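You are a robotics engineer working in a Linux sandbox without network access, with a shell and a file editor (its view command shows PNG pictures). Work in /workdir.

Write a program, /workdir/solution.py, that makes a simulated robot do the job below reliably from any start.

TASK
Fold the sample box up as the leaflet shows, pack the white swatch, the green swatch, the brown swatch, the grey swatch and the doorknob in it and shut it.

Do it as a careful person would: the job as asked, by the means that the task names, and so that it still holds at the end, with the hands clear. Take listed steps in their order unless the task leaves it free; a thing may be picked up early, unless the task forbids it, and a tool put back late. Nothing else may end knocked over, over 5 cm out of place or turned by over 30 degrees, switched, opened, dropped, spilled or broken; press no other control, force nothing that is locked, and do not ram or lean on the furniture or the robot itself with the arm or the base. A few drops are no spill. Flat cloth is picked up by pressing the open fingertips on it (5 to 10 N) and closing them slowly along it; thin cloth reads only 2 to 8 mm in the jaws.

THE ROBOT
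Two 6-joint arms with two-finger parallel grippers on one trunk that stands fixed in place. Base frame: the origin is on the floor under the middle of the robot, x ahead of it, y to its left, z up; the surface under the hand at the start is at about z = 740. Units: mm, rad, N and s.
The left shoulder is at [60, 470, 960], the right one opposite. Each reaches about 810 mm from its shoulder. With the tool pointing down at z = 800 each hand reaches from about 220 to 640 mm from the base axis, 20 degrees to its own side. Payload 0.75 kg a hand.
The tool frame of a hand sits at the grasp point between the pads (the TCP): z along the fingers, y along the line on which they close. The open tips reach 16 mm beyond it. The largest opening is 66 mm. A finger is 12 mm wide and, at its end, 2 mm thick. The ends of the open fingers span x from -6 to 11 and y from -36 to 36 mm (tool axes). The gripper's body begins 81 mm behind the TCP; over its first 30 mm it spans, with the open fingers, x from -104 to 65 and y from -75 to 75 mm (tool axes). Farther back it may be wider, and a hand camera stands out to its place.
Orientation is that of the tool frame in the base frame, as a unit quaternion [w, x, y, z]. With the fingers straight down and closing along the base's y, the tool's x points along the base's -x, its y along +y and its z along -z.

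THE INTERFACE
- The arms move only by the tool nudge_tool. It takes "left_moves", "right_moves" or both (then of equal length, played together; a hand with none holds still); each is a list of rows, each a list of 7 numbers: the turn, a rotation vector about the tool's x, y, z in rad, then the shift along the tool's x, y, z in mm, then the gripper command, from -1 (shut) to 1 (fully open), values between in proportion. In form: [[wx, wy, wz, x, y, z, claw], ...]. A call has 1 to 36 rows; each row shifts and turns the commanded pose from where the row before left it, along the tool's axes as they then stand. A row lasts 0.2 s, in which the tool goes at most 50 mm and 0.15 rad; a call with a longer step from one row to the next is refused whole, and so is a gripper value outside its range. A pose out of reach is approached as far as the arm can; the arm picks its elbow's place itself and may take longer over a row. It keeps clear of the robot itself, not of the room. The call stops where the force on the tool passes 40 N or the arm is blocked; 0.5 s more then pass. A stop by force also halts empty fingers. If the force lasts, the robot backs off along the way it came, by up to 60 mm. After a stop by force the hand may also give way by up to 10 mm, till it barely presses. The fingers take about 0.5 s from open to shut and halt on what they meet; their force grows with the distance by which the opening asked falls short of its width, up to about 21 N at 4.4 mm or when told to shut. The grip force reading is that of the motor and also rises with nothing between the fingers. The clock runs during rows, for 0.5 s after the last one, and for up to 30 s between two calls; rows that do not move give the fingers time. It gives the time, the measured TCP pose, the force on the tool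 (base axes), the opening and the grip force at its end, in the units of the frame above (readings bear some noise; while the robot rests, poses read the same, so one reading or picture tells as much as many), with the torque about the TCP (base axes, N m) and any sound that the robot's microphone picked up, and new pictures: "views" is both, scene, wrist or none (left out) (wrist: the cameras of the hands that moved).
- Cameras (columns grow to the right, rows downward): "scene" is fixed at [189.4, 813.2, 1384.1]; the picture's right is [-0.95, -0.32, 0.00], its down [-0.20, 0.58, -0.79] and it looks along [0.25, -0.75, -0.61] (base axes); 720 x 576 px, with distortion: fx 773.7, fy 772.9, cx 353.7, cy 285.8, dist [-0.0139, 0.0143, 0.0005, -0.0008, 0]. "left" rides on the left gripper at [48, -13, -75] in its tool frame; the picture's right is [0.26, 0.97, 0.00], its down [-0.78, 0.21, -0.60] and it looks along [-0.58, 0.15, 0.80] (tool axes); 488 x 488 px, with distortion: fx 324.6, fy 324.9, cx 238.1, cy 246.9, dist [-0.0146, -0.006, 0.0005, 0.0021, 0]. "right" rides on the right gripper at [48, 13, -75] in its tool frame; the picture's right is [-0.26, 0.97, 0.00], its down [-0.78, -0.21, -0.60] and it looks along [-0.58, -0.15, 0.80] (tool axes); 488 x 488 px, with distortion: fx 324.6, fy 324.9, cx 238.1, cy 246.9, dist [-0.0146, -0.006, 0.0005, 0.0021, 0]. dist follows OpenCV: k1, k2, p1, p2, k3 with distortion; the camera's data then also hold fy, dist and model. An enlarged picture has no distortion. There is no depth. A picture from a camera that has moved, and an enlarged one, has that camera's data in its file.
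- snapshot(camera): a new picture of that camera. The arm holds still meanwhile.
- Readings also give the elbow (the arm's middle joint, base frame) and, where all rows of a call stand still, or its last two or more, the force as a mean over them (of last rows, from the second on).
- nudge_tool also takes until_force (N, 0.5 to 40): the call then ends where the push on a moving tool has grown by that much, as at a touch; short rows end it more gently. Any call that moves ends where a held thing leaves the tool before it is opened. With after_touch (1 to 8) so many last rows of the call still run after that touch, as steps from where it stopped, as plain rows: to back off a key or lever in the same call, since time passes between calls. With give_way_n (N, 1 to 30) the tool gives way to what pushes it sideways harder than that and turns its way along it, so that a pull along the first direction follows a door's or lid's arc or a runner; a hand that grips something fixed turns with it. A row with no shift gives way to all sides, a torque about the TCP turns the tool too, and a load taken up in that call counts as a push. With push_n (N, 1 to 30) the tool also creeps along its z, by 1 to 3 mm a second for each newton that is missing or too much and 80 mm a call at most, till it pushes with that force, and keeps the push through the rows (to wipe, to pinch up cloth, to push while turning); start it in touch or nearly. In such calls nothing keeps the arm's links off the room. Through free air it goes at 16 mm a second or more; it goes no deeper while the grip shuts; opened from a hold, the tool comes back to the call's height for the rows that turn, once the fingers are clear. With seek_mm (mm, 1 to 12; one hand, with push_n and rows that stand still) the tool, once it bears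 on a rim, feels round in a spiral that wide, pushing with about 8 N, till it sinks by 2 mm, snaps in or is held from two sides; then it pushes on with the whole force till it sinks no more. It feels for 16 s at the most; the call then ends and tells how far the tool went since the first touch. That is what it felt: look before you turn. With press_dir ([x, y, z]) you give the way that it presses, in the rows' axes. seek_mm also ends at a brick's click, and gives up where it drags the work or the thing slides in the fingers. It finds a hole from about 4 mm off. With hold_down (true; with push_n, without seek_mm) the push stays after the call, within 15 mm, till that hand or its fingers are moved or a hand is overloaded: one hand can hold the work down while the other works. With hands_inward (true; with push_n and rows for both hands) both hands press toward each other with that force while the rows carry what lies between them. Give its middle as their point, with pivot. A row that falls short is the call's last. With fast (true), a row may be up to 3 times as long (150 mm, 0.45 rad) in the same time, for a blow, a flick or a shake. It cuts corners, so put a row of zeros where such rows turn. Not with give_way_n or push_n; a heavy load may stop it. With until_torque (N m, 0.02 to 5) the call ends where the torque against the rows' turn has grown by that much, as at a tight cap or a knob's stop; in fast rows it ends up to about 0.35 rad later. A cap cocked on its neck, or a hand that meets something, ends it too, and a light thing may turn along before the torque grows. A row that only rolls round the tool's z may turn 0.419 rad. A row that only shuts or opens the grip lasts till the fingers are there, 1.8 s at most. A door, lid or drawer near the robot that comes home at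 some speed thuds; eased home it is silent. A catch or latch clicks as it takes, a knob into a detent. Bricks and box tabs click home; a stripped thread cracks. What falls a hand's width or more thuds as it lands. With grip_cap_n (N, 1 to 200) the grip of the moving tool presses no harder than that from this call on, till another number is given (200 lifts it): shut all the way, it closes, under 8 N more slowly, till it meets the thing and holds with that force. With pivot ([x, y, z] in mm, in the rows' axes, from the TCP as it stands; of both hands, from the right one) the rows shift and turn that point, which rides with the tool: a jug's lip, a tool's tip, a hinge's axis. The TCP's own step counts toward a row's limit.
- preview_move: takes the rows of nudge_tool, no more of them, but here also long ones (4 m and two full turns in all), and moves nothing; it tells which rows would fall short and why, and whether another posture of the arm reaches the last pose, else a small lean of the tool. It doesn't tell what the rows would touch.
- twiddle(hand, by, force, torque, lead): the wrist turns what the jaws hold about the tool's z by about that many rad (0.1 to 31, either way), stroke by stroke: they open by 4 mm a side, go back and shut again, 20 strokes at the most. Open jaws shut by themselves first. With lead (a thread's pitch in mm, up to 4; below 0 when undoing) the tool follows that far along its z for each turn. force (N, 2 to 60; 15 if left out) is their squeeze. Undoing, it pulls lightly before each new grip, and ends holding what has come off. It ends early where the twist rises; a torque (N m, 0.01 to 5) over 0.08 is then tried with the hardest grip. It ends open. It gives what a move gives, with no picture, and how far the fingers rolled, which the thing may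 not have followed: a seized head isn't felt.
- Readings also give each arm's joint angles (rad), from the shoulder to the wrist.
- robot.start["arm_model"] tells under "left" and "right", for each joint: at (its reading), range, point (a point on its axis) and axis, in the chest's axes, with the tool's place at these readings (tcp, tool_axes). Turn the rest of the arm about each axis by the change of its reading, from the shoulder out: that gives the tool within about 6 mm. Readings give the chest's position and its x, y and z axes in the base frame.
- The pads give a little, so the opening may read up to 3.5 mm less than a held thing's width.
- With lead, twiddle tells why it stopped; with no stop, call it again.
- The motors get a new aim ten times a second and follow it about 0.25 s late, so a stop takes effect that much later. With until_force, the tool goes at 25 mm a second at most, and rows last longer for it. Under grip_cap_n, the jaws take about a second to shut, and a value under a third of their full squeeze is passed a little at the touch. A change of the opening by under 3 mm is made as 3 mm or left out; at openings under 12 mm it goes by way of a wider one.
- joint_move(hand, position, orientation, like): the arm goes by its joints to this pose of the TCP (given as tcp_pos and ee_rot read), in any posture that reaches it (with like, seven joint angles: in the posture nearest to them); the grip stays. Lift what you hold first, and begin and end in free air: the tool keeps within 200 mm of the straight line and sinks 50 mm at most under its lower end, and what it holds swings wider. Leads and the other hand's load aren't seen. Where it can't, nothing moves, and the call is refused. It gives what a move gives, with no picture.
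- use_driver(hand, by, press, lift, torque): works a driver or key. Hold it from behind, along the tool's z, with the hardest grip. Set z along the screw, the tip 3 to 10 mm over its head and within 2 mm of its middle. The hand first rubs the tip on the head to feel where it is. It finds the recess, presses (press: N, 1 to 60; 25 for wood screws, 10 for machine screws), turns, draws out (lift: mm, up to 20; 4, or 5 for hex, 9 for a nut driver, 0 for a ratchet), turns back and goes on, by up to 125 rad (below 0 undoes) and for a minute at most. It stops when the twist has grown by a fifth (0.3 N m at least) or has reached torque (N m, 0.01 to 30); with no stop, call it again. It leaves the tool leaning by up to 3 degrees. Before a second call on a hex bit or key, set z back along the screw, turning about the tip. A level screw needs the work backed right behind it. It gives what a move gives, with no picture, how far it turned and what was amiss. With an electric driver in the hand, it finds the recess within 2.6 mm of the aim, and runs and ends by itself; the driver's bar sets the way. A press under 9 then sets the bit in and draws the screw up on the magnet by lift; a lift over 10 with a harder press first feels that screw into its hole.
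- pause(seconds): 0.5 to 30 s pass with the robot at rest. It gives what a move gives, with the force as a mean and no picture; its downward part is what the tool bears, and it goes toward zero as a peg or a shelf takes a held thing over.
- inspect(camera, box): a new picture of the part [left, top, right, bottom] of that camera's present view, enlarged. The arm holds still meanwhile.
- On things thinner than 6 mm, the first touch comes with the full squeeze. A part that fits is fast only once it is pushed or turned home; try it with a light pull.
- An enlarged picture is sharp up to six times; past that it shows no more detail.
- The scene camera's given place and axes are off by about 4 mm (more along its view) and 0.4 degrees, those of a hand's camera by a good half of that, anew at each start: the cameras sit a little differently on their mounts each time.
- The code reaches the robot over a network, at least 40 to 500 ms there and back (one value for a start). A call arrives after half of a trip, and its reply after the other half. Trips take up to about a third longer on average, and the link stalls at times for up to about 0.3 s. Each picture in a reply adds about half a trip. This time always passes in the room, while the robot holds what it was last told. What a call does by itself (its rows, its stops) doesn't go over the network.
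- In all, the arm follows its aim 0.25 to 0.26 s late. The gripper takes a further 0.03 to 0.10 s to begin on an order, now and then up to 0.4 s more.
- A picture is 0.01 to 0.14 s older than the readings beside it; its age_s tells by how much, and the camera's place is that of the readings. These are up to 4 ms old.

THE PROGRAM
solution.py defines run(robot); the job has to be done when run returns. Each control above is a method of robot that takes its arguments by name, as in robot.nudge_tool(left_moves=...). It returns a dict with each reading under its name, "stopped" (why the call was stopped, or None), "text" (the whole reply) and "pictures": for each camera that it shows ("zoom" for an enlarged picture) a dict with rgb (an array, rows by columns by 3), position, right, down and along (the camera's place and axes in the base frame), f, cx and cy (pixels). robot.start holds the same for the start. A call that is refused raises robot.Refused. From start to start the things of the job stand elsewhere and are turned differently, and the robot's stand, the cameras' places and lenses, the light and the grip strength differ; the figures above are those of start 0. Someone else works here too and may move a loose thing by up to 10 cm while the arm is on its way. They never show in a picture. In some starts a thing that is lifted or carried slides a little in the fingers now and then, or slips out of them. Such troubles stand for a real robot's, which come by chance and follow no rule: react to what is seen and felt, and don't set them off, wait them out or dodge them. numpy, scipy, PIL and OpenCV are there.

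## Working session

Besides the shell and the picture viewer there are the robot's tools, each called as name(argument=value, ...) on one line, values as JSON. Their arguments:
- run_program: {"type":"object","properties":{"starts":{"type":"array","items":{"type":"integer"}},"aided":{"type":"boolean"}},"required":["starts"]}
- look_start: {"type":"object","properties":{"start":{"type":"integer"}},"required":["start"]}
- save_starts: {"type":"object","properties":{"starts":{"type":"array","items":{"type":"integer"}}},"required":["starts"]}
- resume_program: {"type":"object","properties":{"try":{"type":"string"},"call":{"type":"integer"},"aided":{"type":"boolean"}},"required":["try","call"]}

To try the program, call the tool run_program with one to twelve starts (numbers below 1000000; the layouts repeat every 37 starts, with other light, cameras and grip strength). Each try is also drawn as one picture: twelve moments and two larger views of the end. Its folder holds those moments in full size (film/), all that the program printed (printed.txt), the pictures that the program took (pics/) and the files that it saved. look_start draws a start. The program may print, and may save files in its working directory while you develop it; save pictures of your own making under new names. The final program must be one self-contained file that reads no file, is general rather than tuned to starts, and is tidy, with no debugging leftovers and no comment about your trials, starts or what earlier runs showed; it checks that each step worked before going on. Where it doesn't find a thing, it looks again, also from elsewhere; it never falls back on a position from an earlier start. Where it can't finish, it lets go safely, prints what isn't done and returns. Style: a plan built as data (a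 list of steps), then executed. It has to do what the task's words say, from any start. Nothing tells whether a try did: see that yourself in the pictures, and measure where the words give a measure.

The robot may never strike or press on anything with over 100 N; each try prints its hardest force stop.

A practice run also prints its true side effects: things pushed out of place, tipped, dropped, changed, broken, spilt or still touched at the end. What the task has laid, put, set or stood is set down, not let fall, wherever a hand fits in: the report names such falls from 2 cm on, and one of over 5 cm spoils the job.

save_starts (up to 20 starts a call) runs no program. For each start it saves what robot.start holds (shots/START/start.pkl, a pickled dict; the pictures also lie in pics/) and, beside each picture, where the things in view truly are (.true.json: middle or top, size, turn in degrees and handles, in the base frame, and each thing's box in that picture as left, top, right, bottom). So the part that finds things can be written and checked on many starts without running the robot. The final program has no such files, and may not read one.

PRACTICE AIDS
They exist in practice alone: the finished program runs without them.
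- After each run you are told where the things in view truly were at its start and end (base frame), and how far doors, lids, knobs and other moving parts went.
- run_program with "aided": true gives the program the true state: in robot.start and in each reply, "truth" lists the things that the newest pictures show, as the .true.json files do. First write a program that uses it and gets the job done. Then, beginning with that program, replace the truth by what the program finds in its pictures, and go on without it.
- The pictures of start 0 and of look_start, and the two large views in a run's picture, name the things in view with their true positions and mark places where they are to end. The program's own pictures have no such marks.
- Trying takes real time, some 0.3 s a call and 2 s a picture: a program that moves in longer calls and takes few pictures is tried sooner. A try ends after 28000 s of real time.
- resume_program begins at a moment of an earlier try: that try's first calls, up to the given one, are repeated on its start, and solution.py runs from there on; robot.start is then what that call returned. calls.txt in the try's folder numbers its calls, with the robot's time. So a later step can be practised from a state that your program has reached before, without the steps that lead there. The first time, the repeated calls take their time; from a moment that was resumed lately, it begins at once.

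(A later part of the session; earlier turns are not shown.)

run_program(starts=[217,1,2,3,4,6,7,8,9,11], aided=true)

```text
start 217: the program ran to its end; ended at 1578 s after 722 calls; force stops 0; side effects: none; picture: runs/090_start217/film.png
truly, at the start (base frame, mm): sample box middle [395.0, 26.0, 741.0], turned 163.0 degrees; white swatch middle [417.0, 339.0, 749.0], turned -98.0 degrees; sample box inside top [394.0, 24.0, 743.0], turned 163.0 degrees; green swatch middle [586.0, 224.0, 749.0], turned -74.0 degrees; brown swatch middle [659.0, 382.0, 749.0], turned -87.0 degrees; grey swatch middle [376.0, -442.0, 749.0], turned 142.0 degrees; doorknob middle [559.0, -306.0, 751.0], turned -173.0 degrees; sample box lid middle [329.0, -194.0, 741.0], turned to 0.0 degrees (shut 90.0, open 0.0); sample box back wall middle [361.0, -87.0, 741.0], turned to -0.0 degrees (shut 90.0, open 0.0); sample box left lid wing middle [445.0, -232.0, 741.0], turned to 0.0 degrees (shut 90.0, open 0.0); sample box left back ear middle [488.0, -124.0, 741.0], turned to 0.0 degrees (shut 90.0, open 0.0); sample box lid flap middle [298.0, -297.0, 741.0], turned to 0.0 degrees (shut 90.0, open 0.0); sample box right back ear middle [235.0, -48.0, 741.0], turned to 0.0 degrees (shut 90.0, open 0.0); sample box left side middle [521.0, -12.0, 741.0], turned to 0.0 degrees (shut 90.0, open 0.0); sample box right front ear middle [302.0, 176.0, 741.0], turned to -0.0 degrees (shut 90.0, open 0.0); sample box inner wall middle [445.0, 193.0, 741.0], turned to -0.0 degrees (shut 90.0, open 0.0)
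truly, at the end (base frame, mm): sample box inside top [402.0, -17.0, 743.0], turned 180.0 degrees; sample box right back ear middle [323.0, -103.0, 767.0], turned to 89.6 degrees (shut 90.0, open 0.0); sample box back wall middle [401.0, -107.0, 767.0], turned to 89.7 degrees (shut 90.0, open 0.0); sample box wall top middle [402.0, 73.0, 793.0], turned to 90.0 degrees (shut 90.0, open 0.0); sample box front wall middle [402.0, 77.0, 767.0], turned to 89.4 degrees (shut 90.0, open 0.0); sample box inner wall middle [402.0, 70.0, 767.0], turned to 89.2 degrees (shut 90.0, open 0.0); sample box lid flap middle [402.0, 66.0, 765.0], turned to 87.8 degrees (shut 90.0, open 0.0); sample box right lid wing middle [302.0, -17.0, 769.0], turned to 95.9 degrees (shut 90.0, open 0.0); sample box lid middle [402.0, -20.0, 789.0], turned to 92.4 degrees (shut 90.0, open 0.0); sample box right side middle [295.0, -15.0, 767.0], turned to 89.5 degrees (shut 90.0, open 0.0)
truly, parts that move: sample box lid turns from 90 (shut) to 0 (open) degrees: 0 at the start, -0.7 to 92.4 on the way, 92.4 at the end; sample box back wall turns from 90 (shut) to 0 (open) degrees: -0 at the start, -1 to 90.5 on the way, 89.7 at the end; sample box left lid wing turns from 90 (shut) to 0 (open) degrees: 0 at the start, 0 to 161.9 on the way, 95 at the end; sample box left back ear turns from 90 (shut) to 0 (open) degrees: 0 at the start, -1.4 to 154.8 on the way, 89.6 at the end; sample box lid flap turns from 90 (shut) to 0 (open) degrees: 0 at the start, 0 to 123.2 on the way, 87.8 at the end; sample box right back ear turns from 90 (shut) to 0 (open) degrees: 0 at the start, 0 to 154.9 on the way, 89.6 at the end; sample box left side turns from 90 (shut) to 0 (open) degrees: 0 at the start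, 0 to 134.4 on the way, 89.5 at the end; sample box right front ear turns from 90 (shut) to 0 (open) degrees: -0 at the start, -0 to 132.9 on the way, 89.6 at the end
The box is folded, packed and shut.

start 1: the program ran to its end; ended at 1864 s after 767 calls; force stops 0; side effects: none; picture: runs/090_start1/film.png
truly, at the start (base frame, mm): sample box middle [373.0, 27.0, 741.0], turned -171.0 degrees; white swatch middle [303.0, 282.0, 749.0], turned 144.0 degrees; sample box inside top [373.0, 25.0, 743.0], turned -171.0 degrees; green swatch middle [437.0, 416.0, 749.0], turned -50.0 degrees; brown swatch middle [547.0, 311.0, 749.0], turned 49.0 degrees; grey swatch middle [302.0, -406.0, 749.0], turned 27.0 degrees; doorknob middle [594.0, -301.0, 751.0], turned -175.0 degrees; sample box back wall middle [392.0, -89.0, 741.0], turned to -0.0 degrees (shut 90.0, open 0.0); sample box inner wall middle [345.0, 199.0, 741.0], turned to -0.0 degrees (shut 90.0, open 0.0); sample box right back ear middle [262.0, -110.0, 741.0], turned to 0.0 degrees (shut 90.0, open 0.0); sample box wall top middle [350.0, 171.0, 741.0], turned to -0.0 degrees (shut 90.0, open 0.0); sample box front wall middle [354.0, 143.0, 741.0], turned to -0.0 degrees (shut 90.0, open 0.0); sample box lid middle [410.0, -199.0, 741.0], turned to 0.0 degrees (shut 90.0, open 0.0); sample box right side middle [243.0, 6.0, 741.0], turned to 0.0 degrees (shut 90.0, open 0.0); sample box right lid wing middle [291.0, -222.0, 741.0], turned to 0.0 degrees (shut 90.0, open 0.0); sample box left front ear middle [484.0, 164.0, 741.0], turned to -0.0 degrees (shut 90.0, open 0.0)
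truly, at the end (base frame, mm): sample box middle [397.0, -8.0, 741.0], turned -179.0 degrees; sample box right back ear middle [320.0, -97.0, 767.0], turned to 90.7 degrees (shut 90.0, open 0.0); sample box back wall middle [399.0, -101.0, 767.0], turned to 87.6 degrees (shut 90.0, open 0.0); sample box right front ear middle [318.0, 79.0, 767.0], turned to 89.6 degrees (shut 90.0, open 0.0); sample box wall top middle [396.0, 81.0, 793.0], turned to 90.2 degrees (shut 90.0, open 0.0); sample box front wall middle [396.0, 84.0, 767.0], turned to 89.4 degrees (shut 90.0, open 0.0); sample box lid flap middle [396.0, 72.0, 774.0], turned to 88.1 degrees (shut 90.0, open 0.0); sample box inner wall middle [396.0, 77.0, 767.0], turned to 89.0 degrees (shut 90.0, open 0.0); sample box right lid wing middle [297.0, -13.0, 774.0], turned to 96.0 degrees (shut 90.0, open 0.0); sample box lid middle [397.0, -15.0, 794.0], turned to 91.5 degrees (shut 90.0, open 0.0); sample box right side middle [290.0, -10.0, 767.0], turned to 89.3 degrees (shut 90.0, open 0.0)
truly, parts that move: sample box back wall turns from 90 (shut) to 0 (open) degrees: -0 at the start, -0.8 to 90.5 on the way, 87.6 at the end; sample box inner wall turns from 90 (shut) to 0 (open) degrees: -0 at the start, -0.1 to 109.6 on the way, 89 at the end; sample box right back ear turns from 90 (shut) to 0 (open) degrees: 0 at the start, -1.1 to 154.7 on the way, 90.7 at the end; sample box wall top turns from 90 (shut) to 0 (open) degrees: -0 at the start, -0.2 to 108.3 on the way, 90.2 at the end; sample box front wall turns from 90 (shut) to 0 (open) degrees: -0 at the start, -1.9 to 90.7 on the way, 89.4 at the end; sample box lid turns from 90 (shut) to 0 (open) degrees: 0 at the start, -0.6 to 91.5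 on the way, 91.5 at the end; sample box right side turns from 90 (shut) to 0 (open) degrees: 0 at the start, 0 to 134 on the way, 89.3 at the end; sample box right lid wing turns from 90 (shut) to 0 (open) degrees: 0 at the start, 0 to 164.2 on the way, 96 at the end
forced 1
The box is folded, packed and shut.

start 2: the program ran to its end; ended at 1534 s after 738 calls; force stops 0; side effects: none; picture: runs/090_start2/film.png
truly, at the start (base frame, mm): sample box middle [413.0, 85.0, 741.0], turned -173.0 degrees; white swatch middle [330.0, 341.0, 749.0], turned -82.0 degrees; sample box inside top [413.0, 84.0, 743.0], turned -173.0 degrees; green swatch middle [427.0, 389.0, 749.0], turned -132.0 degrees; brown swatch middle [647.0, 309.0, 749.0], turned 96.0 degrees; grey swatch middle [330.0, -444.0, 749.0], turned -169.0 degrees; doorknob middle [355.0, -336.0, 751.0], turned -91.0 degrees; sample box inner wall middle [393.0, 259.0, 741.0], turned to -0.0 degrees (shut 90.0, open 0.0); sample box wall top middle [396.0, 230.0, 741.0], turned to -0.0 degrees (shut 90.0, open 0.0); sample box right back ear middle [295.0, -46.0, 741.0], turned to 0.0 degrees (shut 90.0, open 0.0); sample box front wall middle [400.0, 202.0, 741.0], turned to -0.0 degrees (shut 90.0, open 0.0); sample box right lid wing middle [319.0, -160.0, 741.0], turned to 0.0 degrees (shut 90.0, open 0.0); sample box back wall middle [427.0, -31.0, 741.0], turned to -0.0 degrees (shut 90.0, open 0.0); sample box lid middle [439.0, -143.0, 741.0], turned to 0.0 degrees (shut 90.0, open 0.0); sample box left front ear middle [531.0, 217.0, 741.0], turned to -0.0 degrees (shut 90.0, open 0.0); sample box right front ear middle [268.0, 187.0, 741.0], turned to -0.0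 degrees (shut 90.0, open 0.0)
truly, at the end (base frame, mm): sample box middle [396.0, -14.0, 741.0], turned 179.0 degrees; sample box right back ear middle [317.0, -101.0, 767.0], turned to 90.1 degrees (shut 90.0, open 0.0); sample box back wall middle [395.0, -107.0, 767.0], turned to 87.5 degrees (shut 90.0, open 0.0); sample box wall top middle [398.0, 74.0, 793.0], turned to 90.3 degrees (shut 90.0, open 0.0); sample box front wall middle [398.0, 78.0, 767.0], turned to 89.4 degrees (shut 90.0, open 0.0); sample box lid flap middle [397.0, 66.0, 775.0], turned to 88.2 degrees (shut 90.0, open 0.0); sample box right lid wing middle [297.0, -16.0, 774.0], turned to 96.4 degrees (shut 90.0, open 0.0); sample box lid middle [396.0, -21.0, 794.0], turned to 91.4 degrees (shut 90.0, open 0.0); sample box right side middle [290.0, -13.0, 767.0], turned to 89.2 degrees (shut 90.0, open 0.0)
truly, parts that move: sample box inner wall turns from 90 (shut) to 0 (open) degrees: -0 at the start, -0.2 to 109.4 on the way, 88.9 at the end; sample box wall top turns from 90 (shut) to 0 (open) degrees: -0 at the start, -0.1 to 109.5 on the way, 90.3 at the end; sample box right back ear turns from 90 (shut) to 0 (open) degrees: 0 at the start, -0.7 to 154.4 on the way, 90.1 at the end; sample box front wall turns from 90 (shut) to 0 (open) degrees: -0 at the start, -0.3 to 90.6 on the way, 89.4 at the end; sample box right lid wing turns from 90 (shut) to 0 (open) degrees: 0 at the start, 0 to 164.1 on the way, 96.4 at the end; sample box back wall turns from 90 (shut) to 0 (open) degrees: -0 at the start, -0.6 to 90.5 on the way, 87.5 at the end; sample box lid turns from 90 (shut) to 0 (open) degrees: 0 at the start, -0.7 to 91.4 on the way, 91.4 at the end; sample box left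 front ear turns from 90 (shut) to 0 (open) degrees: -0 at the start, -0.5 to 131.4 on the way, 89.6 at the end
forced 2
Trying to pack the green swatch: the green swatch is not where it was.
The box is folded, packed and shut.

start 3: the program ran to its end; ended at 1790 s after 794 calls; force stops 0; side effects: none; picture: runs/090_start3/film.png
truly, at the start (base frame, mm): sample box middle [416.0, -13.0, 741.0], turned 173.0 degrees; white swatch middle [418.0, 396.0, 749.0], turned -16.0 degrees; sample box inside top [415.0, -15.0, 743.0], turned 173.0 degrees; green swatch middle [283.0, 302.0, 749.0], turned 141.0 degrees; brown swatch middle [622.0, 206.0, 749.0], turned 146.0 degrees; grey swatch middle [475.0, -541.0, 749.0], turned 113.0 degrees; doorknob middle [312.0, -413.0, 751.0], turned 59.0 degrees; sample box right front ear middle [299.0, 119.0, 741.0], turned to -0.0 degrees (shut 90.0, open 0.0); sample box right back ear middle [271.0, -113.0, 741.0], turned to 0.0 degrees (shut 90.0, open 0.0); sample box right side middle [284.0, 3.0, 741.0], turned to 0.0 degrees (shut 90.0, open 0.0); sample box back wall middle [402.0, -129.0, 741.0], turned to -0.0 degrees (shut 90.0, open 0.0); sample box right lid wing middle [267.0, -229.0, 741.0], turned to 0.0 degrees (shut 90.0, open 0.0); sample box lid middle [388.0, -241.0, 741.0], turned to 0.0 degrees (shut 90.0, open 0.0); sample box front wall middle [430.0, 104.0, 741.0], turned to -0.0 degrees (shut 90.0, open 0.0); sample box wall top middle [433.0, 132.0, 741.0], turned to -0.0 degrees (shut 90.0, open 0.0); sample box inner wall middle [437.0, 160.0, 741.0], turned to -0.0 degrees (shut 90.0, open 0.0)
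truly, at the end (base frame, mm): sample box middle [395.0, -14.0, 741.0], turned 179.0 degrees; sample box right back ear middle [315.0, -100.0, 767.0], turned to 90.1 degrees (shut 90.0, open 0.0); sample box back wall middle [393.0, -106.0, 767.0], turned to 87.9 degrees (shut 90.0, open 0.0); sample box wall top middle [397.0, 75.0, 793.0], turned to 90.2 degrees (shut 90.0, open 0.0); sample box front wall middle [397.0, 78.0, 767.0], turned to 89.4 degrees (shut 90.0, open 0.0); sample box inner wall middle [397.0, 71.0, 767.0], turned to 89.0 degrees (shut 90.0, open 0.0); sample box lid flap middle [397.0, 67.0, 771.0], turned to 87.6 degrees (shut 90.0, open 0.0); sample box lid middle [395.0, -20.0, 792.0], turned to 92.2 degrees (shut 90.0, open 0.0); sample box right lid wing middle [295.0, -15.0, 772.0], turned to 95.8 degrees (shut 90.0, open 0.0); sample box right side middle [288.0, -11.0, 767.0], turned to 89.3 degrees (shut 90.0, open 0.0)
truly, parts that move: sample box right front ear turns from 90 (shut) to 0 (open) degrees: -0 at the start, -0 to 132.5 on the way, 89.6 at the end; sample box right back ear turns from 90 (shut) to 0 (open) degrees: 0 at the start, 0 to 155.4 on the way, 90.1 at the end; sample box right side turns from 90 (shut) to 0 (open) degrees: 0 at the start, 0 to 130.6 on the way, 89.3 at the end; sample box back wall turns from 90 (shut) to 0 (open) degrees: -0 at the start, -0.9 to 90.5 on the way, 87.9 at the end; sample box right lid wing turns from 90 (shut) to 0 (open) degrees: 0 at the start, 0 to 164 on the way, 95.8 at the end; sample box lid turns from 90 (shut) to 0 (open) degrees: 0 at the start, -0.7 to 92.2 on the way, 92.2 at the end; sample box front wall turns from 90 (shut) to 0 (open) degrees: -0 at the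 start, -0.3 to 90.6 on the way, 89.4 at the end; sample box wall top turns from 90 (shut) to 0 (open) degrees: -0 at the start, -0.1 to 109.5 on the way, 90.2 at the end
forced 3
Trying to see that the brown swatch is out of the way: the brown swatch has come down on something.
Trying to pack the white swatch: the white swatch is not in the hand.
The box is folded, packed and shut.

start 4: the program ran to its end; ended at 1536 s after 721 calls; force stops 1, the hardest at 46 N; side effects: none; picture: runs/090_start4/film.png
truly, at the start (base frame, mm): sample box middle [484.0, 71.0, 741.0], turned 157.0 degrees; white swatch middle [312.0, 304.0, 749.0], turned -2.0 degrees; sample box inside top [484.0, 70.0, 743.0], turned 157.0 degrees; green swatch middle [417.0, 392.0, 749.0], turned -6.0 degrees; brown swatch middle [536.0, 405.0, 749.0], turned -44.0 degrees; grey swatch middle [391.0, -368.0, 749.0], turned 113.0 degrees; doorknob middle [586.0, -402.0, 751.0], turned -33.0 degrees; sample box right front ear middle [410.0, 231.0, 741.0], turned to -0.0 degrees (shut 90.0, open 0.0); sample box right side middle [363.0, 124.0, 741.0], turned to 0.0 degrees (shut 90.0, open 0.0); sample box right lid wing middle [280.0, -94.0, 741.0], turned to 0.0 degrees (shut 90.0, open 0.0); sample box front wall middle [531.0, 179.0, 741.0], turned to -0.0 degrees (shut 90.0, open 0.0); sample box lid middle [393.0, -139.0, 741.0], turned to 0.0 degrees (shut 90.0, open 0.0); sample box wall top middle [542.0, 205.0, 741.0], turned to -0.0 degrees (shut 90.0, open 0.0); sample box right back ear middle [317.0, 16.0, 741.0], turned to 0.0 degrees (shut 90.0, open 0.0); sample box back wall middle [438.0, -37.0, 741.0], turned to -0.0 degrees (shut 90.0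, open 0.0); sample box inner wall middle [554.0, 231.0, 741.0], turned to -0.0 degrees (shut 90.0, open 0.0)
truly, at the end (base frame, mm): sample box middle [393.0, -16.0, 741.0], turned 180.0 degrees; sample box right back ear middle [315.0, -104.0, 767.0], turned to 90.2 degrees (shut 90.0, open 0.0); sample box back wall middle [393.0, -109.0, 767.0], turned to 87.6 degrees (shut 90.0, open 0.0); sample box wall top middle [393.0, 72.0, 793.0], turned to 89.8 degrees (shut 90.0, open 0.0); sample box front wall middle [393.0, 75.0, 767.0], turned to 89.4 degrees (shut 90.0, open 0.0); sample box lid flap middle [393.0, 64.0, 774.0], turned to 88.0 degrees (shut 90.0, open 0.0); sample box right lid wing middle [294.0, -20.0, 774.0], turned to 97.1 degrees (shut 90.0, open 0.0); sample box lid middle [393.0, -23.0, 794.0], turned to 91.6 degrees (shut 90.0, open 0.0); sample box right side middle [286.0, -16.0, 767.0], turned to 89.2 degrees (shut 90.0, open 0.0)
truly, parts that move: sample box right front ear turns from 90 (shut) to 0 (open) degrees: -0 at the start, -0 to 132.8 on the way, 89.6 at the end; sample box right side turns from 90 (shut) to 0 (open) degrees: 0 at the start, 0 to 132.8 on the way, 89.2 at the end; sample box right lid wing turns from 90 (shut) to 0 (open) degrees: 0 at the start, 0 to 165.4 on the way, 97.1 at the end; sample box front wall turns from 90 (shut) to 0 (open) degrees: -0 at the start, -3.3 to 91.6 on the way, 89.4 at the end; sample box lid turns from 90 (shut) to 0 (open) degrees: 0 at the start, -0.6 to 91.6 on the way, 91.6 at the end; sample box wall top turns from 90 (shut) to 0 (open) degrees: -0 at the start, -0.1 to 108.5 on the way, 89.8 at the end; sample box right back ear turns from 90 (shut) to 0 (open)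 degrees: 0 at the start, -0.3 to 154.7 on the way, 90.2 at the end; sample box back wall turns from 90 (shut) to 0 (open) degrees: -0 at the start, -1.1 to 90.5 on the way, 87.6 at the end
forced 4
Trying to raise the first side wall: the left hand met something hard.
The box is folded, packed and shut.

start 6: the program ran to its end; ended at 1873 s after 879 calls; force stops 0; side effects: none; picture: runs/090_start6/film.png
truly, at the start (base frame, mm): sample box middle [460.0, 70.0, 741.0], turned 175.0 degrees; white swatch middle [372.0, 385.0, 749.0], turned 47.0 degrees; sample box inside top [460.0, 69.0, 743.0], turned 175.0 degrees; green swatch middle [583.0, 357.0, 749.0], turned 118.0 degrees; brown swatch middle [616.0, 460.0, 749.0], turned 178.0 degrees; grey swatch middle [594.0, -334.0, 749.0], turned 175.0 degrees; doorknob middle [712.0, -268.0, 751.0], turned 0.0 degrees; sample box right back ear middle [319.0, -34.0, 741.0], turned to 0.0 degrees (shut 90.0, open 0.0); sample box right lid wing middle [319.0, -151.0, 741.0], turned to 0.0 degrees (shut 90.0, open 0.0); sample box back wall middle [450.0, -47.0, 741.0], turned to -0.0 degrees (shut 90.0, open 0.0); sample box lid middle [440.0, -158.0, 741.0], turned to 0.0 degrees (shut 90.0, open 0.0); sample box inner wall middle [476.0, 244.0, 741.0], turned to -0.0 degrees (shut 90.0, open 0.0); sample box right side middle [329.0, 82.0, 741.0], turned to 0.0 degrees (shut 90.0, open 0.0); sample box wall top middle [473.0, 216.0, 741.0], turned to -0.0 degrees (shut 90.0, open 0.0); sample box front wall middle [471.0, 187.0, 741.0], turned to -0.0 degrees (shut 90.0, open 0.0); sample box right front ear middle [339.0, 199.0, 741.0], turned to -0.0 degrees (shut 90.0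, open 0.0)
truly, at the end (base frame, mm): sample box middle [418.0, 42.0, 741.0], turned -171.0 degrees; white swatch middle [483.0, 53.0, 752.0], turned 7.0 degrees; green swatch middle [373.0, 61.0, 752.0], turned 7.0 degrees; brown swatch middle [372.0, -2.0, 752.0], turned 97.0 degrees; grey swatch middle [492.0, 3.0, 752.0], turned -173.0 degrees; doorknob middle [443.0, -31.0, 754.0], turned -6.0 degrees; sample box wall top middle [405.0, 129.0, 792.0], turned to 94.4 degrees (shut 90.0, open 0.0); sample box right lid wing middle [333.0, -62.0, 867.0], turned to 97.0 degrees (shut 90.0, open 0.0); sample box front wall middle [405.0, 133.0, 767.0], turned to 89.5 degrees (shut 90.0, open 0.0); sample box inner wall middle [406.0, 126.0, 767.0], turned to 84.8 degrees (shut 90.0, open 0.0); sample box lid middle [435.0, -67.0, 867.0], turned to 47.2 degrees (shut 90.0, open 0.0); sample box lid flap middle [430.0, -34.0, 951.0], turned to 84.1 degrees (shut 90.0, open 0.0); sample box right back ear middle [354.0, -56.0, 767.0], turned to 90.9 degrees (shut 90.0, open 0.0); sample box back wall middle [434.0, -65.0, 762.0], turned to 51.3 degrees (shut 90.0, open 0.0); sample box right side middle [313.0, 26.0, 767.0], turned to 89.9 degrees (shut 90.0, open 0.0); sample box left side middle [524.0, 58.0, 767.0], turned to 89.8 degrees (shut 90.0, open 0.0)
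truly, parts that move: sample box right back ear turns from 90 (shut) to 0 (open) degrees: 0 at the start, -1.1 to 154.8 on the way, 90.9 at the end; sample box right lid wing turns from 90 (shut) to 0 (open) degrees: 0 at the start, 0 to 166 on the way, 97 at the end; sample box back wall turns from 90 (shut) to 0 (open) degrees: -0 at the start, -1 to 90.5 on the way, 51.3 at the end; sample box lid turns from 90 (shut) to 0 (open) degrees: 0 at the start, -0.7 to 79.5 on the way, 47.2 at the end; sample box inner wall turns from 90 (shut) to 0 (open) degrees: -0 at the start, -0.2 to 109.1 on the way, 84.8 at the end; sample box right side turns from 90 (shut) to 0 (open) degrees: 0 at the start, 0 to 134.8 on the way, 89.9 at the end; sample box wall top turns from 90 (shut) to 0 (open) degrees: -0 at the start, -0.1 to 108.9 on the way, 94.4 at the end; sample box front wall turns from 90 (shut) to 0 (open) degrees: -0 at the start, -2.9 to 90.6 on the way, 89.5 at the end
forced 6
Trying to see that the grey swatch is out of the way: the grey swatch has come down on something.
Trying to pack the brown swatch: something slipped out of the left hand.
Trying to shut the lid: the left hand did not get where it was sent.
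Trying to shut the lid: the box is not where it was.
Trying to shut the lid: the lid is not shut.
Trying to shut the lid: the box is not where it was.
Trying to shut the lid: the right hand did not get where it was sent.
Not done: shut the lid

start 7: the program ran to its end; ended at 1441 s after 699 calls; force stops 0; side effects: none; picture: runs/090_start7/film.png
truly, at the start (base frame, mm): sample box middle [375.0, 135.0, 741.0], turned 178.0 degrees; white swatch middle [315.0, 421.0, 749.0], turned 129.0 degrees; sample box inside top [375.0, 133.0, 743.0], turned 178.0 degrees; green swatch middle [500.0, 414.0, 749.0], turned -176.0 degrees; brown swatch middle [602.0, 372.0, 749.0], turned -60.0 degrees; grey swatch middle [359.0, -320.0, 749.0], turned 139.0 degrees; doorknob middle [386.0, -410.0, 751.0], turned -94.0 degrees; sample box right lid wing middle [245.0, -93.0, 741.0], turned to 0.0 degrees (shut 90.0, open 0.0); sample box right back ear middle [239.0, 23.0, 741.0], turned to 0.0 degrees (shut 90.0, open 0.0); sample box lid middle [367.0, -94.0, 741.0], turned to 0.0 degrees (shut 90.0, open 0.0); sample box back wall middle [371.0, 18.0, 741.0], turned to -0.0 degrees (shut 90.0, open 0.0); sample box front wall middle [379.0, 252.0, 741.0], turned to -0.0 degrees (shut 90.0, open 0.0); sample box wall top middle [380.0, 281.0, 741.0], turned to -0.0 degrees (shut 90.0, open 0.0); sample box inner wall middle [381.0, 309.0, 741.0], turned to -0.0 degrees (shut 90.0, open 0.0); sample box lid flap middle [363.0, -202.0, 741.0], turned to 0.0 degrees (shut 90.0, open 0.0); sample box right side middle [243.0, 140.0, 741.0], turned to 0.0 degrees (shut 90.0, open 0.0)
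truly, at the end (base frame, mm): sample box middle [397.0, -15.0, 741.0], turned -179.0 degrees; sample box back wall middle [398.0, -107.0, 767.0], turned to 88.8 degrees (shut 90.0, open 0.0); sample box wall top middle [396.0, 74.0, 793.0], turned to 90.0 degrees (shut 90.0, open 0.0); sample box front wall middle [396.0, 77.0, 767.0], turned to 89.4 degrees (shut 90.0, open 0.0); sample box lid flap middle [396.0, 66.0, 771.0], turned to 88.5 degrees (shut 90.0, open 0.0); sample box right lid wing middle [297.0, -19.0, 772.0], turned to 95.3 degrees (shut 90.0, open 0.0); sample box lid middle [397.0, -21.0, 792.0], turned to 91.4 degrees (shut 90.0, open 0.0); sample box right side middle [290.0, -16.0, 767.0], turned to 89.2 degrees (shut 90.0, open 0.0)
truly, parts that move: sample box right lid wing turns from 90 (shut) to 0 (open) degrees: 0 at the start, 0 to 163.9 on the way, 95.3 at the end; sample box right back ear turns from 90 (shut) to 0 (open) degrees: 0 at the start, -1.4 to 154.8 on the way, 89.5 at the end; sample box lid turns from 90 (shut) to 0 (open) degrees: 0 at the start, -0.8 to 91.4 on the way, 91.4 at the end; sample box back wall turns from 90 (shut) to 0 (open) degrees: -0 at the start, -0.8 to 90.5 on the way, 88.8 at the end; sample box front wall turns from 90 (shut) to 0 (open) degrees: -0 at the start, -1.3 to 90.8 on the way, 89.4 at the end; sample box wall top turns from 90 (shut) to 0 (open) degrees: -0 at the start, -0.1 to 106 on the way, 90 at the end; sample box inner wall turns from 90 (shut) to 0 (open) degrees: -0 at the start, -0.2 to 109.3 on the way, 89.2 at the end; sample box lid flap turns from 90 (shut) to 0 (open) degrees: 0 at the start, 0 to 125.5 on the way, 88.5 at the end
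forced 7
The box is folded, packed and shut.

start 8: the program ran to its end; ended at 1498 s after 749 calls; force stops 0; side effects: none; picture: runs/090_start8/film.png
truly, at the start (base frame, mm): sample box middle [357.0, 136.0, 741.0], turned 176.0 degrees; white swatch middle [247.0, 486.0, 749.0], turned -103.0 degrees; sample box inside top [357.0, 134.0, 743.0], turned 176.0 degrees; green swatch middle [412.0, 421.0, 749.0], turned -150.0 degrees; brown swatch middle [593.0, 480.0, 749.0], turned 63.0 degrees; grey swatch middle [526.0, -340.0, 749.0], turned 113.0 degrees; doorknob middle [285.0, -276.0, 751.0], turned -86.0 degrees; sample box inner wall middle [370.0, 310.0, 741.0], turned to -0.0 degrees (shut 90.0, open 0.0); sample box back wall middle [348.0, 19.0, 741.0], turned to -0.0 degrees (shut 90.0, open 0.0); sample box wall top middle [368.0, 282.0, 741.0], turned to -0.0 degrees (shut 90.0, open 0.0); sample box lid middle [340.0, -92.0, 741.0], turned to 0.0 degrees (shut 90.0, open 0.0); sample box front wall middle [366.0, 253.0, 741.0], turned to -0.0 degrees (shut 90.0, open 0.0); sample box left lid wing middle [461.0, -105.0, 741.0], turned to 0.0 degrees (shut 90.0, open 0.0); sample box left back ear middle [480.0, 10.0, 741.0], turned to 0.0 degrees (shut 90.0, open 0.0); sample box right lid wing middle [218.0, -87.0, 741.0], turned to 0.0 degrees (shut 90.0, open 0.0); sample box right back ear middle [217.0, 30.0, 741.0], turned to 0.0 degrees (shut 90.0, open 0.0)
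truly, at the end (base frame, mm): sample box right back ear middle [326.0, -101.0, 767.0], turned to 89.6 degrees (shut 90.0, open 0.0); sample box back wall middle [404.0, -103.0, 767.0], turned to 90.0 degrees (shut 90.0, open 0.0); sample box wall top middle [403.0, 77.0, 793.0], turned to 90.1 degrees (shut 90.0, open 0.0); sample box front wall middle [403.0, 80.0, 767.0], turned to 89.4 degrees (shut 90.0, open 0.0); sample box inner wall middle [403.0, 73.0, 767.0], turned to 89.1 degrees (shut 90.0, open 0.0); sample box lid flap middle [403.0, 70.0, 770.0], turned to 89.9 degrees (shut 90.0, open 0.0); sample box right lid wing middle [303.0, -14.0, 772.0], turned to 95.3 degrees (shut 90.0, open 0.0); sample box lid middle [403.0, -17.0, 792.0], turned to 90.3 degrees (shut 90.0, open 0.0); sample box right side middle [296.0, -12.0, 767.0], turned to 89.2 degrees (shut 90.0, open 0.0)
truly, parts that move: sample box inner wall turns from 90 (shut) to 0 (open) degrees: -0 at the start, -0.1 to 109.3 on the way, 89.1 at the end; sample box back wall turns from 90 (shut) to 0 (open) degrees: -0 at the start, -0.3 to 90.5 on the way, 90 at the end; sample box wall top turns from 90 (shut) to 0 (open) degrees: -0 at the start, -0.2 to 107.8 on the way, 90.1 at the end; sample box lid turns from 90 (shut) to 0 (open) degrees: 0 at the start, -0.8 to 90.3 on the way, 90.3 at the end; sample box front wall turns from 90 (shut) to 0 (open) degrees: -0 at the start, -3.3 to 91.4 on the way, 89.4 at the end; sample box left lid wing turns from 90 (shut) to 0 (open) degrees: 0 at the start, 0 to 163.4 on the way, 96.1 at the end; sample box left back ear turns from 90 (shut) to 0 (open) degrees: 0 at the start, 0 to 154.9 on the way, 90.5 at the end; sample box right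 lid wing turns from 90 (shut) to 0 (open) degrees: 0 at the start, 0 to 164.4 on the way, 95.3 at the end
forced 8
Trying to raise the back wall and the lid: the back wall has not stayed up.
Trying to pack the grey swatch: the grey swatch is not where it was.
The box is folded, packed and shut.

start 9: the program ran to its end; ended at 1638 s after 763 calls; force stops 1, the hardest at 46 N; side effects: none; picture: runs/090_start9/film.png
truly, at the start (base frame, mm): sample box middle [418.0, 69.0, 741.0], turned -178.0 degrees; white swatch middle [328.0, 387.0, 749.0], turned 37.0 degrees; sample box inside top [418.0, 67.0, 743.0], turned -178.0 degrees; green swatch middle [433.0, 349.0, 749.0], turned 82.0 degrees; brown swatch middle [596.0, 301.0, 749.0], turned -135.0 degrees; grey swatch middle [558.0, -346.0, 749.0], turned -106.0 degrees; doorknob middle [336.0, -402.0, 751.0], turned 68.0 degrees; sample box inner wall middle [413.0, 244.0, 741.0], turned to -0.0 degrees (shut 90.0, open 0.0); sample box wall top middle [414.0, 215.0, 741.0], turned to -0.0 degrees (shut 90.0, open 0.0); sample box front wall middle [415.0, 186.0, 741.0], turned to -0.0 degrees (shut 90.0, open 0.0); sample box right front ear middle [283.0, 183.0, 741.0], turned to -0.0 degrees (shut 90.0, open 0.0); sample box right back ear middle [290.0, -51.0, 741.0], turned to 0.0 degrees (shut 90.0, open 0.0); sample box right lid wing middle [303.0, -167.0, 741.0], turned to 0.0 degrees (shut 90.0, open 0.0); sample box back wall middle [422.0, -48.0, 741.0], turned to -0.0 degrees (shut 90.0, open 0.0); sample box lid middle [425.0, -160.0, 741.0], turned to 0.0 degrees (shut 90.0, open 0.0); sample box left front ear middle [547.0, 190.0, 741.0], turned to -0.0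 degrees (shut 90.0, open 0.0)
truly, at the end (base frame, mm): sample box middle [399.0, -9.0, 741.0], turned 179.0 degrees; sample box right back ear middle [319.0, -96.0, 767.0], turned to 90.2 degrees (shut 90.0, open 0.0); sample box back wall middle [397.0, -102.0, 767.0], turned to 87.6 degrees (shut 90.0, open 0.0); sample box wall top middle [400.0, 79.0, 793.0], turned to 90.2 degrees (shut 90.0, open 0.0); sample box front wall middle [400.0, 83.0, 767.0], turned to 89.4 degrees (shut 90.0, open 0.0); sample box lid flap middle [400.0, 71.0, 773.0], turned to 87.8 degrees (shut 90.0, open 0.0); sample box right lid wing middle [299.0, -11.0, 773.0], turned to 96.1 degrees (shut 90.0, open 0.0); sample box lid middle [399.0, -16.0, 793.0], turned to 91.9 degrees (shut 90.0, open 0.0); sample box right side middle [292.0, -8.0, 767.0], turned to 89.3 degrees (shut 90.0, open 0.0)
truly, parts that move: sample box inner wall turns from 90 (shut) to 0 (open) degrees: -0 at the start, -0.2 to 109.5 on the way, 89 at the end; sample box wall top turns from 90 (shut) to 0 (open) degrees: -0 at the start, -0.1 to 108.8 on the way, 90.2 at the end; sample box front wall turns from 90 (shut) to 0 (open) degrees: -0 at the start, -1.6 to 90.5 on the way, 89.4 at the end; sample box right front ear turns from 90 (shut) to 0 (open) degrees: -0 at the start, -2 to 131.8 on the way, 89.6 at the end; sample box right back ear turns from 90 (shut) to 0 (open) degrees: 0 at the start, -2 to 154.9 on the way, 90.2 at the end; sample box right lid wing turns from 90 (shut) to 0 (open) degrees: 0 at the start, 0 to 163.7 on the way, 96.1 at the end; sample box back wall turns from 90 (shut) to 0 (open) degrees: -0 at the start, -0.7 to 90.5 on the way, 87.6 at the end; sample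 box lid turns from 90 (shut) to 0 (open) degrees: 0 at the start, -0.7 to 91.9 on the way, 91.9 at the end
forced 9
Trying to fold in the tuck flap: the right hand met something hard.
The box is folded, packed and shut.

start 11: the program ran to its end; ended at 1527 s after 750 calls; force stops 0; side effects: none; picture: runs/090_start11/film.png
truly, at the start (base frame, mm): sample box middle [347.0, 74.0, 741.0], turned -157.0 degrees; white swatch middle [297.0, 373.0, 749.0], turned 42.0 degrees; sample box inside top [348.0, 72.0, 743.0], turned -157.0 degrees; green swatch middle [485.0, 502.0, 749.0], turned -179.0 degrees; brown swatch middle [479.0, 406.0, 749.0], turned -169.0 degrees; grey swatch middle [357.0, -329.0, 749.0], turned -137.0 degrees; doorknob middle [248.0, -372.0, 751.0], turned -160.0 degrees; sample box left front ear middle [424.0, 233.0, 741.0], turned to -0.0 degrees (shut 90.0, open 0.0); sample box back wall middle [392.0, -34.0, 741.0], turned to -0.0 degrees (shut 90.0, open 0.0); sample box right back ear middle [270.0, -85.0, 741.0], turned to 0.0 degrees (shut 90.0, open 0.0); sample box lid middle [435.0, -138.0, 741.0], turned to 0.0 degrees (shut 90.0, open 0.0); sample box right lid wing middle [324.0, -188.0, 741.0], turned to 0.0 degrees (shut 90.0, open 0.0); sample box right side middle [225.0, 23.0, 741.0], turned to 0.0 degrees (shut 90.0, open 0.0); sample box left side middle [469.0, 124.0, 741.0], turned to 0.0 degrees (shut 90.0, open 0.0); sample box left back ear middle [514.0, 17.0, 741.0], turned to 0.0 degrees (shut 90.0, open 0.0); sample box inner wall middle [280.0, 235.0, 741.0], turned to -0.0 degrees (shut 90.0, open 0.0)
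truly, at the end (base frame, mm): sample box inside top [407.0, -15.0, 743.0], turned -180.0 degrees; sample box right back ear middle [329.0, -101.0, 767.0], turned to 89.7 degrees (shut 90.0, open 0.0); sample box back wall middle [407.0, -104.0, 767.0], turned to 89.9 degrees (shut 90.0, open 0.0); sample box wall top middle [406.0, 76.0, 793.0], turned to 90.3 degrees (shut 90.0, open 0.0); sample box front wall middle [406.0, 79.0, 767.0], turned to 89.4 degrees (shut 90.0, open 0.0); sample box inner wall middle [406.0, 72.0, 767.0], turned to 88.9 degrees (shut 90.0, open 0.0); sample box lid flap middle [406.0, 68.0, 765.0], turned to 87.9 degrees (shut 90.0, open 0.0); sample box right lid wing middle [307.0, -16.0, 769.0], turned to 96.0 degrees (shut 90.0, open 0.0); sample box right side middle [300.0, -13.0, 767.0], turned to 89.5 degrees (shut 90.0, open 0.0); sample box lid middle [407.0, -18.0, 789.0], turned to 92.2 degrees (shut 90.0, open 0.0)
truly, parts that move: sample box left front ear turns from 90 (shut) to 0 (open) degrees: -0 at the start, -1.4 to 132.1 on the way, 89.6 at the end; sample box back wall turns from 90 (shut) to 0 (open) degrees: -0 at the start, -0.9 to 90.5 on the way, 89.9 at the end; sample box right back ear turns from 90 (shut) to 0 (open) degrees: 0 at the start, -0.8 to 154.9 on the way, 89.7 at the end; sample box lid turns from 90 (shut) to 0 (open) degrees: 0 at the start, -0.8 to 92.2 on the way, 92.2 at the end; sample box right lid wing turns from 90 (shut) to 0 (open) degrees: 0 at the start, 0 to 165.2 on the way, 96 at the end; sample box right side turns from 90 (shut) to 0 (open) degrees: 0 at the start, 0 to 133.1 on the way, 89.5 at the end; sample box left side turns from 90 (shut) to 0 (open) degrees: 0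 at the start, 0 to 129.2 on the way, 89.5 at the end; sample box left back ear turns from 90 (shut) to 0 (open) degrees: 0 at the start, -1.4 to 153.9 on the way, 89.6 at the end
forced 11
Trying to pack the green swatch: something slipped out of the left hand.
The box is folded, packed and shut.
```

```bash
cd /workdir; md5sum sol.py sol_ctx19a.py; f=runs/090_start6/log.txt; grep -n "come down" -B7 $f | cut -c1-175 | head -12; echo; awk '/^== 20/,/^== 25/' $f | grep -v "steer\|choice view" | grep -i "==\|carry \|confirm.*box\|see#\|slide\|!!!\|carry:23[0-9][0-9].*w5[78]\|things#" | cut -c1-190
```

```text
07e3d1448b5422fececbecf40ae95be6  sol.py
07e3d1448b5422fececbecf40ae95be6  sol_ctx19a.py
69-   carry:2278<set_aside:2346 r c44 tip[ 169. -392.    4.] e[-1. -1. -1.] w65.9 f[-11.  -3.   3.]  grey (594,-334,749 y175.0 t0)
70-   carry:2281<set_aside:2346 r c45 tip[ 170. -392.    4.] e[ 0. -1. -0.] w49.0 f[-10.  -2.   3.]  grey (595,-335,749 y175.0 t1)
71-   carry:2288<set_aside:2346 r c46 tip[ 171. -391.   41.] e[ 1. -0.  1.] w49.0 f[ 3.  0. -5.]  grey (595,-334,786 y175.0 t0)
72-   steer:1125<travel:1135 r c48 tip[ 137. -460.   40.] e[ 1. -1.  1.] w49.0 f[11.  1. -5.]  grey (556,-399,778 y-135.0 t1)
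73-   carry:2292<set_aside:2346 r c49 tip[ 135. -460.   14.] e[-1. -1. -0.] w49.0 f[ 2. -0.  3.]  grey (554,-399,752 y-135.0 t2)
74-   carry:2293<set_aside:2346 r c50 tip[ 139. -458.   10.] e[4. 1. 8.] w49.0 f[-9. -2. 12.]  grey (559,-398,749 y-135.0 t0)
75-   carry:2296<set_aside:2346 r c51 tip[ 135. -459.   39.] e[-1. -0. -0.] w49.0 f[-0. -0. -6.]  grey (554,-399,777 y-135.0 t1)
76:!!! Trying to see that the grey swatch is out of the way: the grey swatch has come down on something. carry:2298<set_aside:2346<make_way:2353<carry_out:2506 c51

== 20 pack the white swatch t1245 c595 box(404,-12,0,t0) nS=89 fS=89 nFE=90 fFE=90 nBE=90 fBE=90 F=89 T=90 I=89 nW=96 fW=95 LF=67
   carry white swatch left (0, -20, 0) [450.   5.   0.]
   carry:2302<pack:2411 l c607 tip[47. 17.  9.] e[ 1. -1.  3.] w58.0 f[  9. -13.  -6.]  white(454,4,752 y1.0 t0)
   carry:2303<pack:2411 l c608 tip[46. 18. 80.] e[0. 0. 2.] w58.0 f[ 1. -2. -4.] box(404,-12,0,t0) fS=89 nFE=90 fFE=90 fBE=90 F=89 T=90 I=89 nW=96 LF=67 white(454,4,752 y1.0 t0)
    confirm#111 l white(box) s0.25 d[-1.6 -1.2] y-1
    see#112 l ok n59 w0 [-0.6 -1.8  0.3] 
== 21 pack the green swatch t1278 c611 box(404,-12,0,t0) nS=89 fS=89 nFE=90 fFE=90 nBE=90 fBE=90 F=89 T=90 I=89 B=34 nW=96 fW=95 LF=67
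   carry green swatch left (0, 0, 0) [357.  16.   0.]
   carry:2302<pack:2411 l c622 tip[-46.  31.   4.] e[1. 1. 0.] w58.0 f[-1.  2.  5.]  green(360,15,752 y0.0 t0)
   carry:2303<pack:2411 l c623 tip[-45.  30.  79.] e[ 2. -0.  3.] w58.0 f[ 1. -1. -5.]  green(360,15,752 y0.0 t0)
    confirm#115 l green(box) s0.18 d[-1.  -0.4] y0
    see#116 l ok n87 w0 [-1.1 -1.7  0.4] nBE 94/90~8 T 87/90~8
== 22 pack the brown swatch t1305 c626 box(404,-12,0,t0) nS=89 fS=89 nFE=90 fFE=90 nBE=90 fBE=90 F=89 T=90 I=89 B=34 nW=96 fW=95 LF=67
   carry brown swatch left (0, -20, 0) [351. -55. 270.]
!!! Trying to pack the brown swatch: something slipped out of the left hand. move:1018<carry:2288<pack:2411<carry_out:2506 c634
    see#119 s ok n215 w0 [-2.  -2.7  0.5] nBE 94/90~9 T 86/90~9
    see#120 l ok n138 w0 [-2.6  0.1  0.6] T 86/90~9 L 3/-1~2
    see#121 r ok n100 w0 [-1.3 -0.4  0.6] T 86/90~9 B 31/34~1 L 3/-1~1
    things#122 l brown s0.15 d[-2.3 -0.6] y-0
    things#123 l 
   carry brown swatch left (0, -20, 0) [351. -54. 271.]
   carry:2302<pack:2411 l c658 tip[-51. -42.   7.] e[ 1.  1. -1.] w57.8 f[-0.  5.  4.]  brown(355,-60,752 y91.0 t0)
   carry:2303<pack:2411 l c659 tip[-50. -43.  80.] e[2. 0. 1.] w58.0 f[ 1. -1. -6.] box(404,-12,0,t0) nS=89 nFE=90 nBE=90 fBE=90 F=89 T=90 I=89 B=34 nW=96 brown(355,-60,752 y91.0 t0)
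    confirm#126 l brown(box) s0.07 d[-0.9 -4.6] y-1
    see#127 l none n5 w0 [-1.3 -0.4  0.6] nBE 94/90~9 fBE 93/90~6 T 86/90~9 B 31/34~2
    see#128 l ok n93 w0 [-0.6 -0.5  0.7] nBE 94/90~10 T 86/90~9
== 23 pack the grey swatch t1368 c664 box(404,-12,0,t0) nS=89 fS=89 nFE=90 fFE=90 nBE=90 fBE=90 F=89 T=90 I=89 B=34 nW=96 fW=95 LF=67
   carry grey swatch right (0, 20, 0) [458. -52. 181.]
   carry:2302<pack:2411 r c678 tip[ 55. -42.   7.] e[-0. -2. -1.] w58.0 f[-1. -2.  3.] box(404,-12,0,t0) nS=89 fS=89 nFE=90 nBE=90 fBE=89 F=89 T=90 I=89 B=34 grey (461,-51,752 y-179.0 t0)
   carry:2303<pack:2411 r c679 tip[ 56. -40.  81.] e[ 1. -0.  1.] w58.0 f[ 2.  1. -5.] box(404,-12,0,t0) nS=89 fS=89 nBE=90 fBE=89 F=89 T=90 I=89 B=34 fW=95 grey (461,-51,752 y-179.0 t0)
    confirm#131 r grey (box) s0.20 d[-0.4 -0.8] y-0
    see#132 r ok n30 w0 [-0.3 -1.6  0.5] nBE 94/90~5 fBE 95/89~6 T 86/90~9 B 30/34~2 L 4/-1~2
== 24 pack the doorknob t1411 c682 box(404,-12,0,t0) nS=89 fS=89 nFE=90 fFE=90 nBE=90 fBE=89 F=89 T=90 I=89 B=34 nW=96 fW=95 LF=67
   carry doorknob right (20, -30, 0) [404. -59.   1.]
    confirm#135 r doork(box) s0.14 d[ 0.8 -1.1]
    see#136 r ok n36 w0 [ 0.3 -1.   0.7] nBE 93/90~5 T 86/90~9 B 31/34~2 L 4/-1~2
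== 25 shut the lid t1439 c698 box(404,-12,0,t0) nS=89 fS=89 nFE=90 fFE=90 nBE=90 fBE=89 F=89 T=90 I=89 B=34 nW=96 fW=95 LF=67
```

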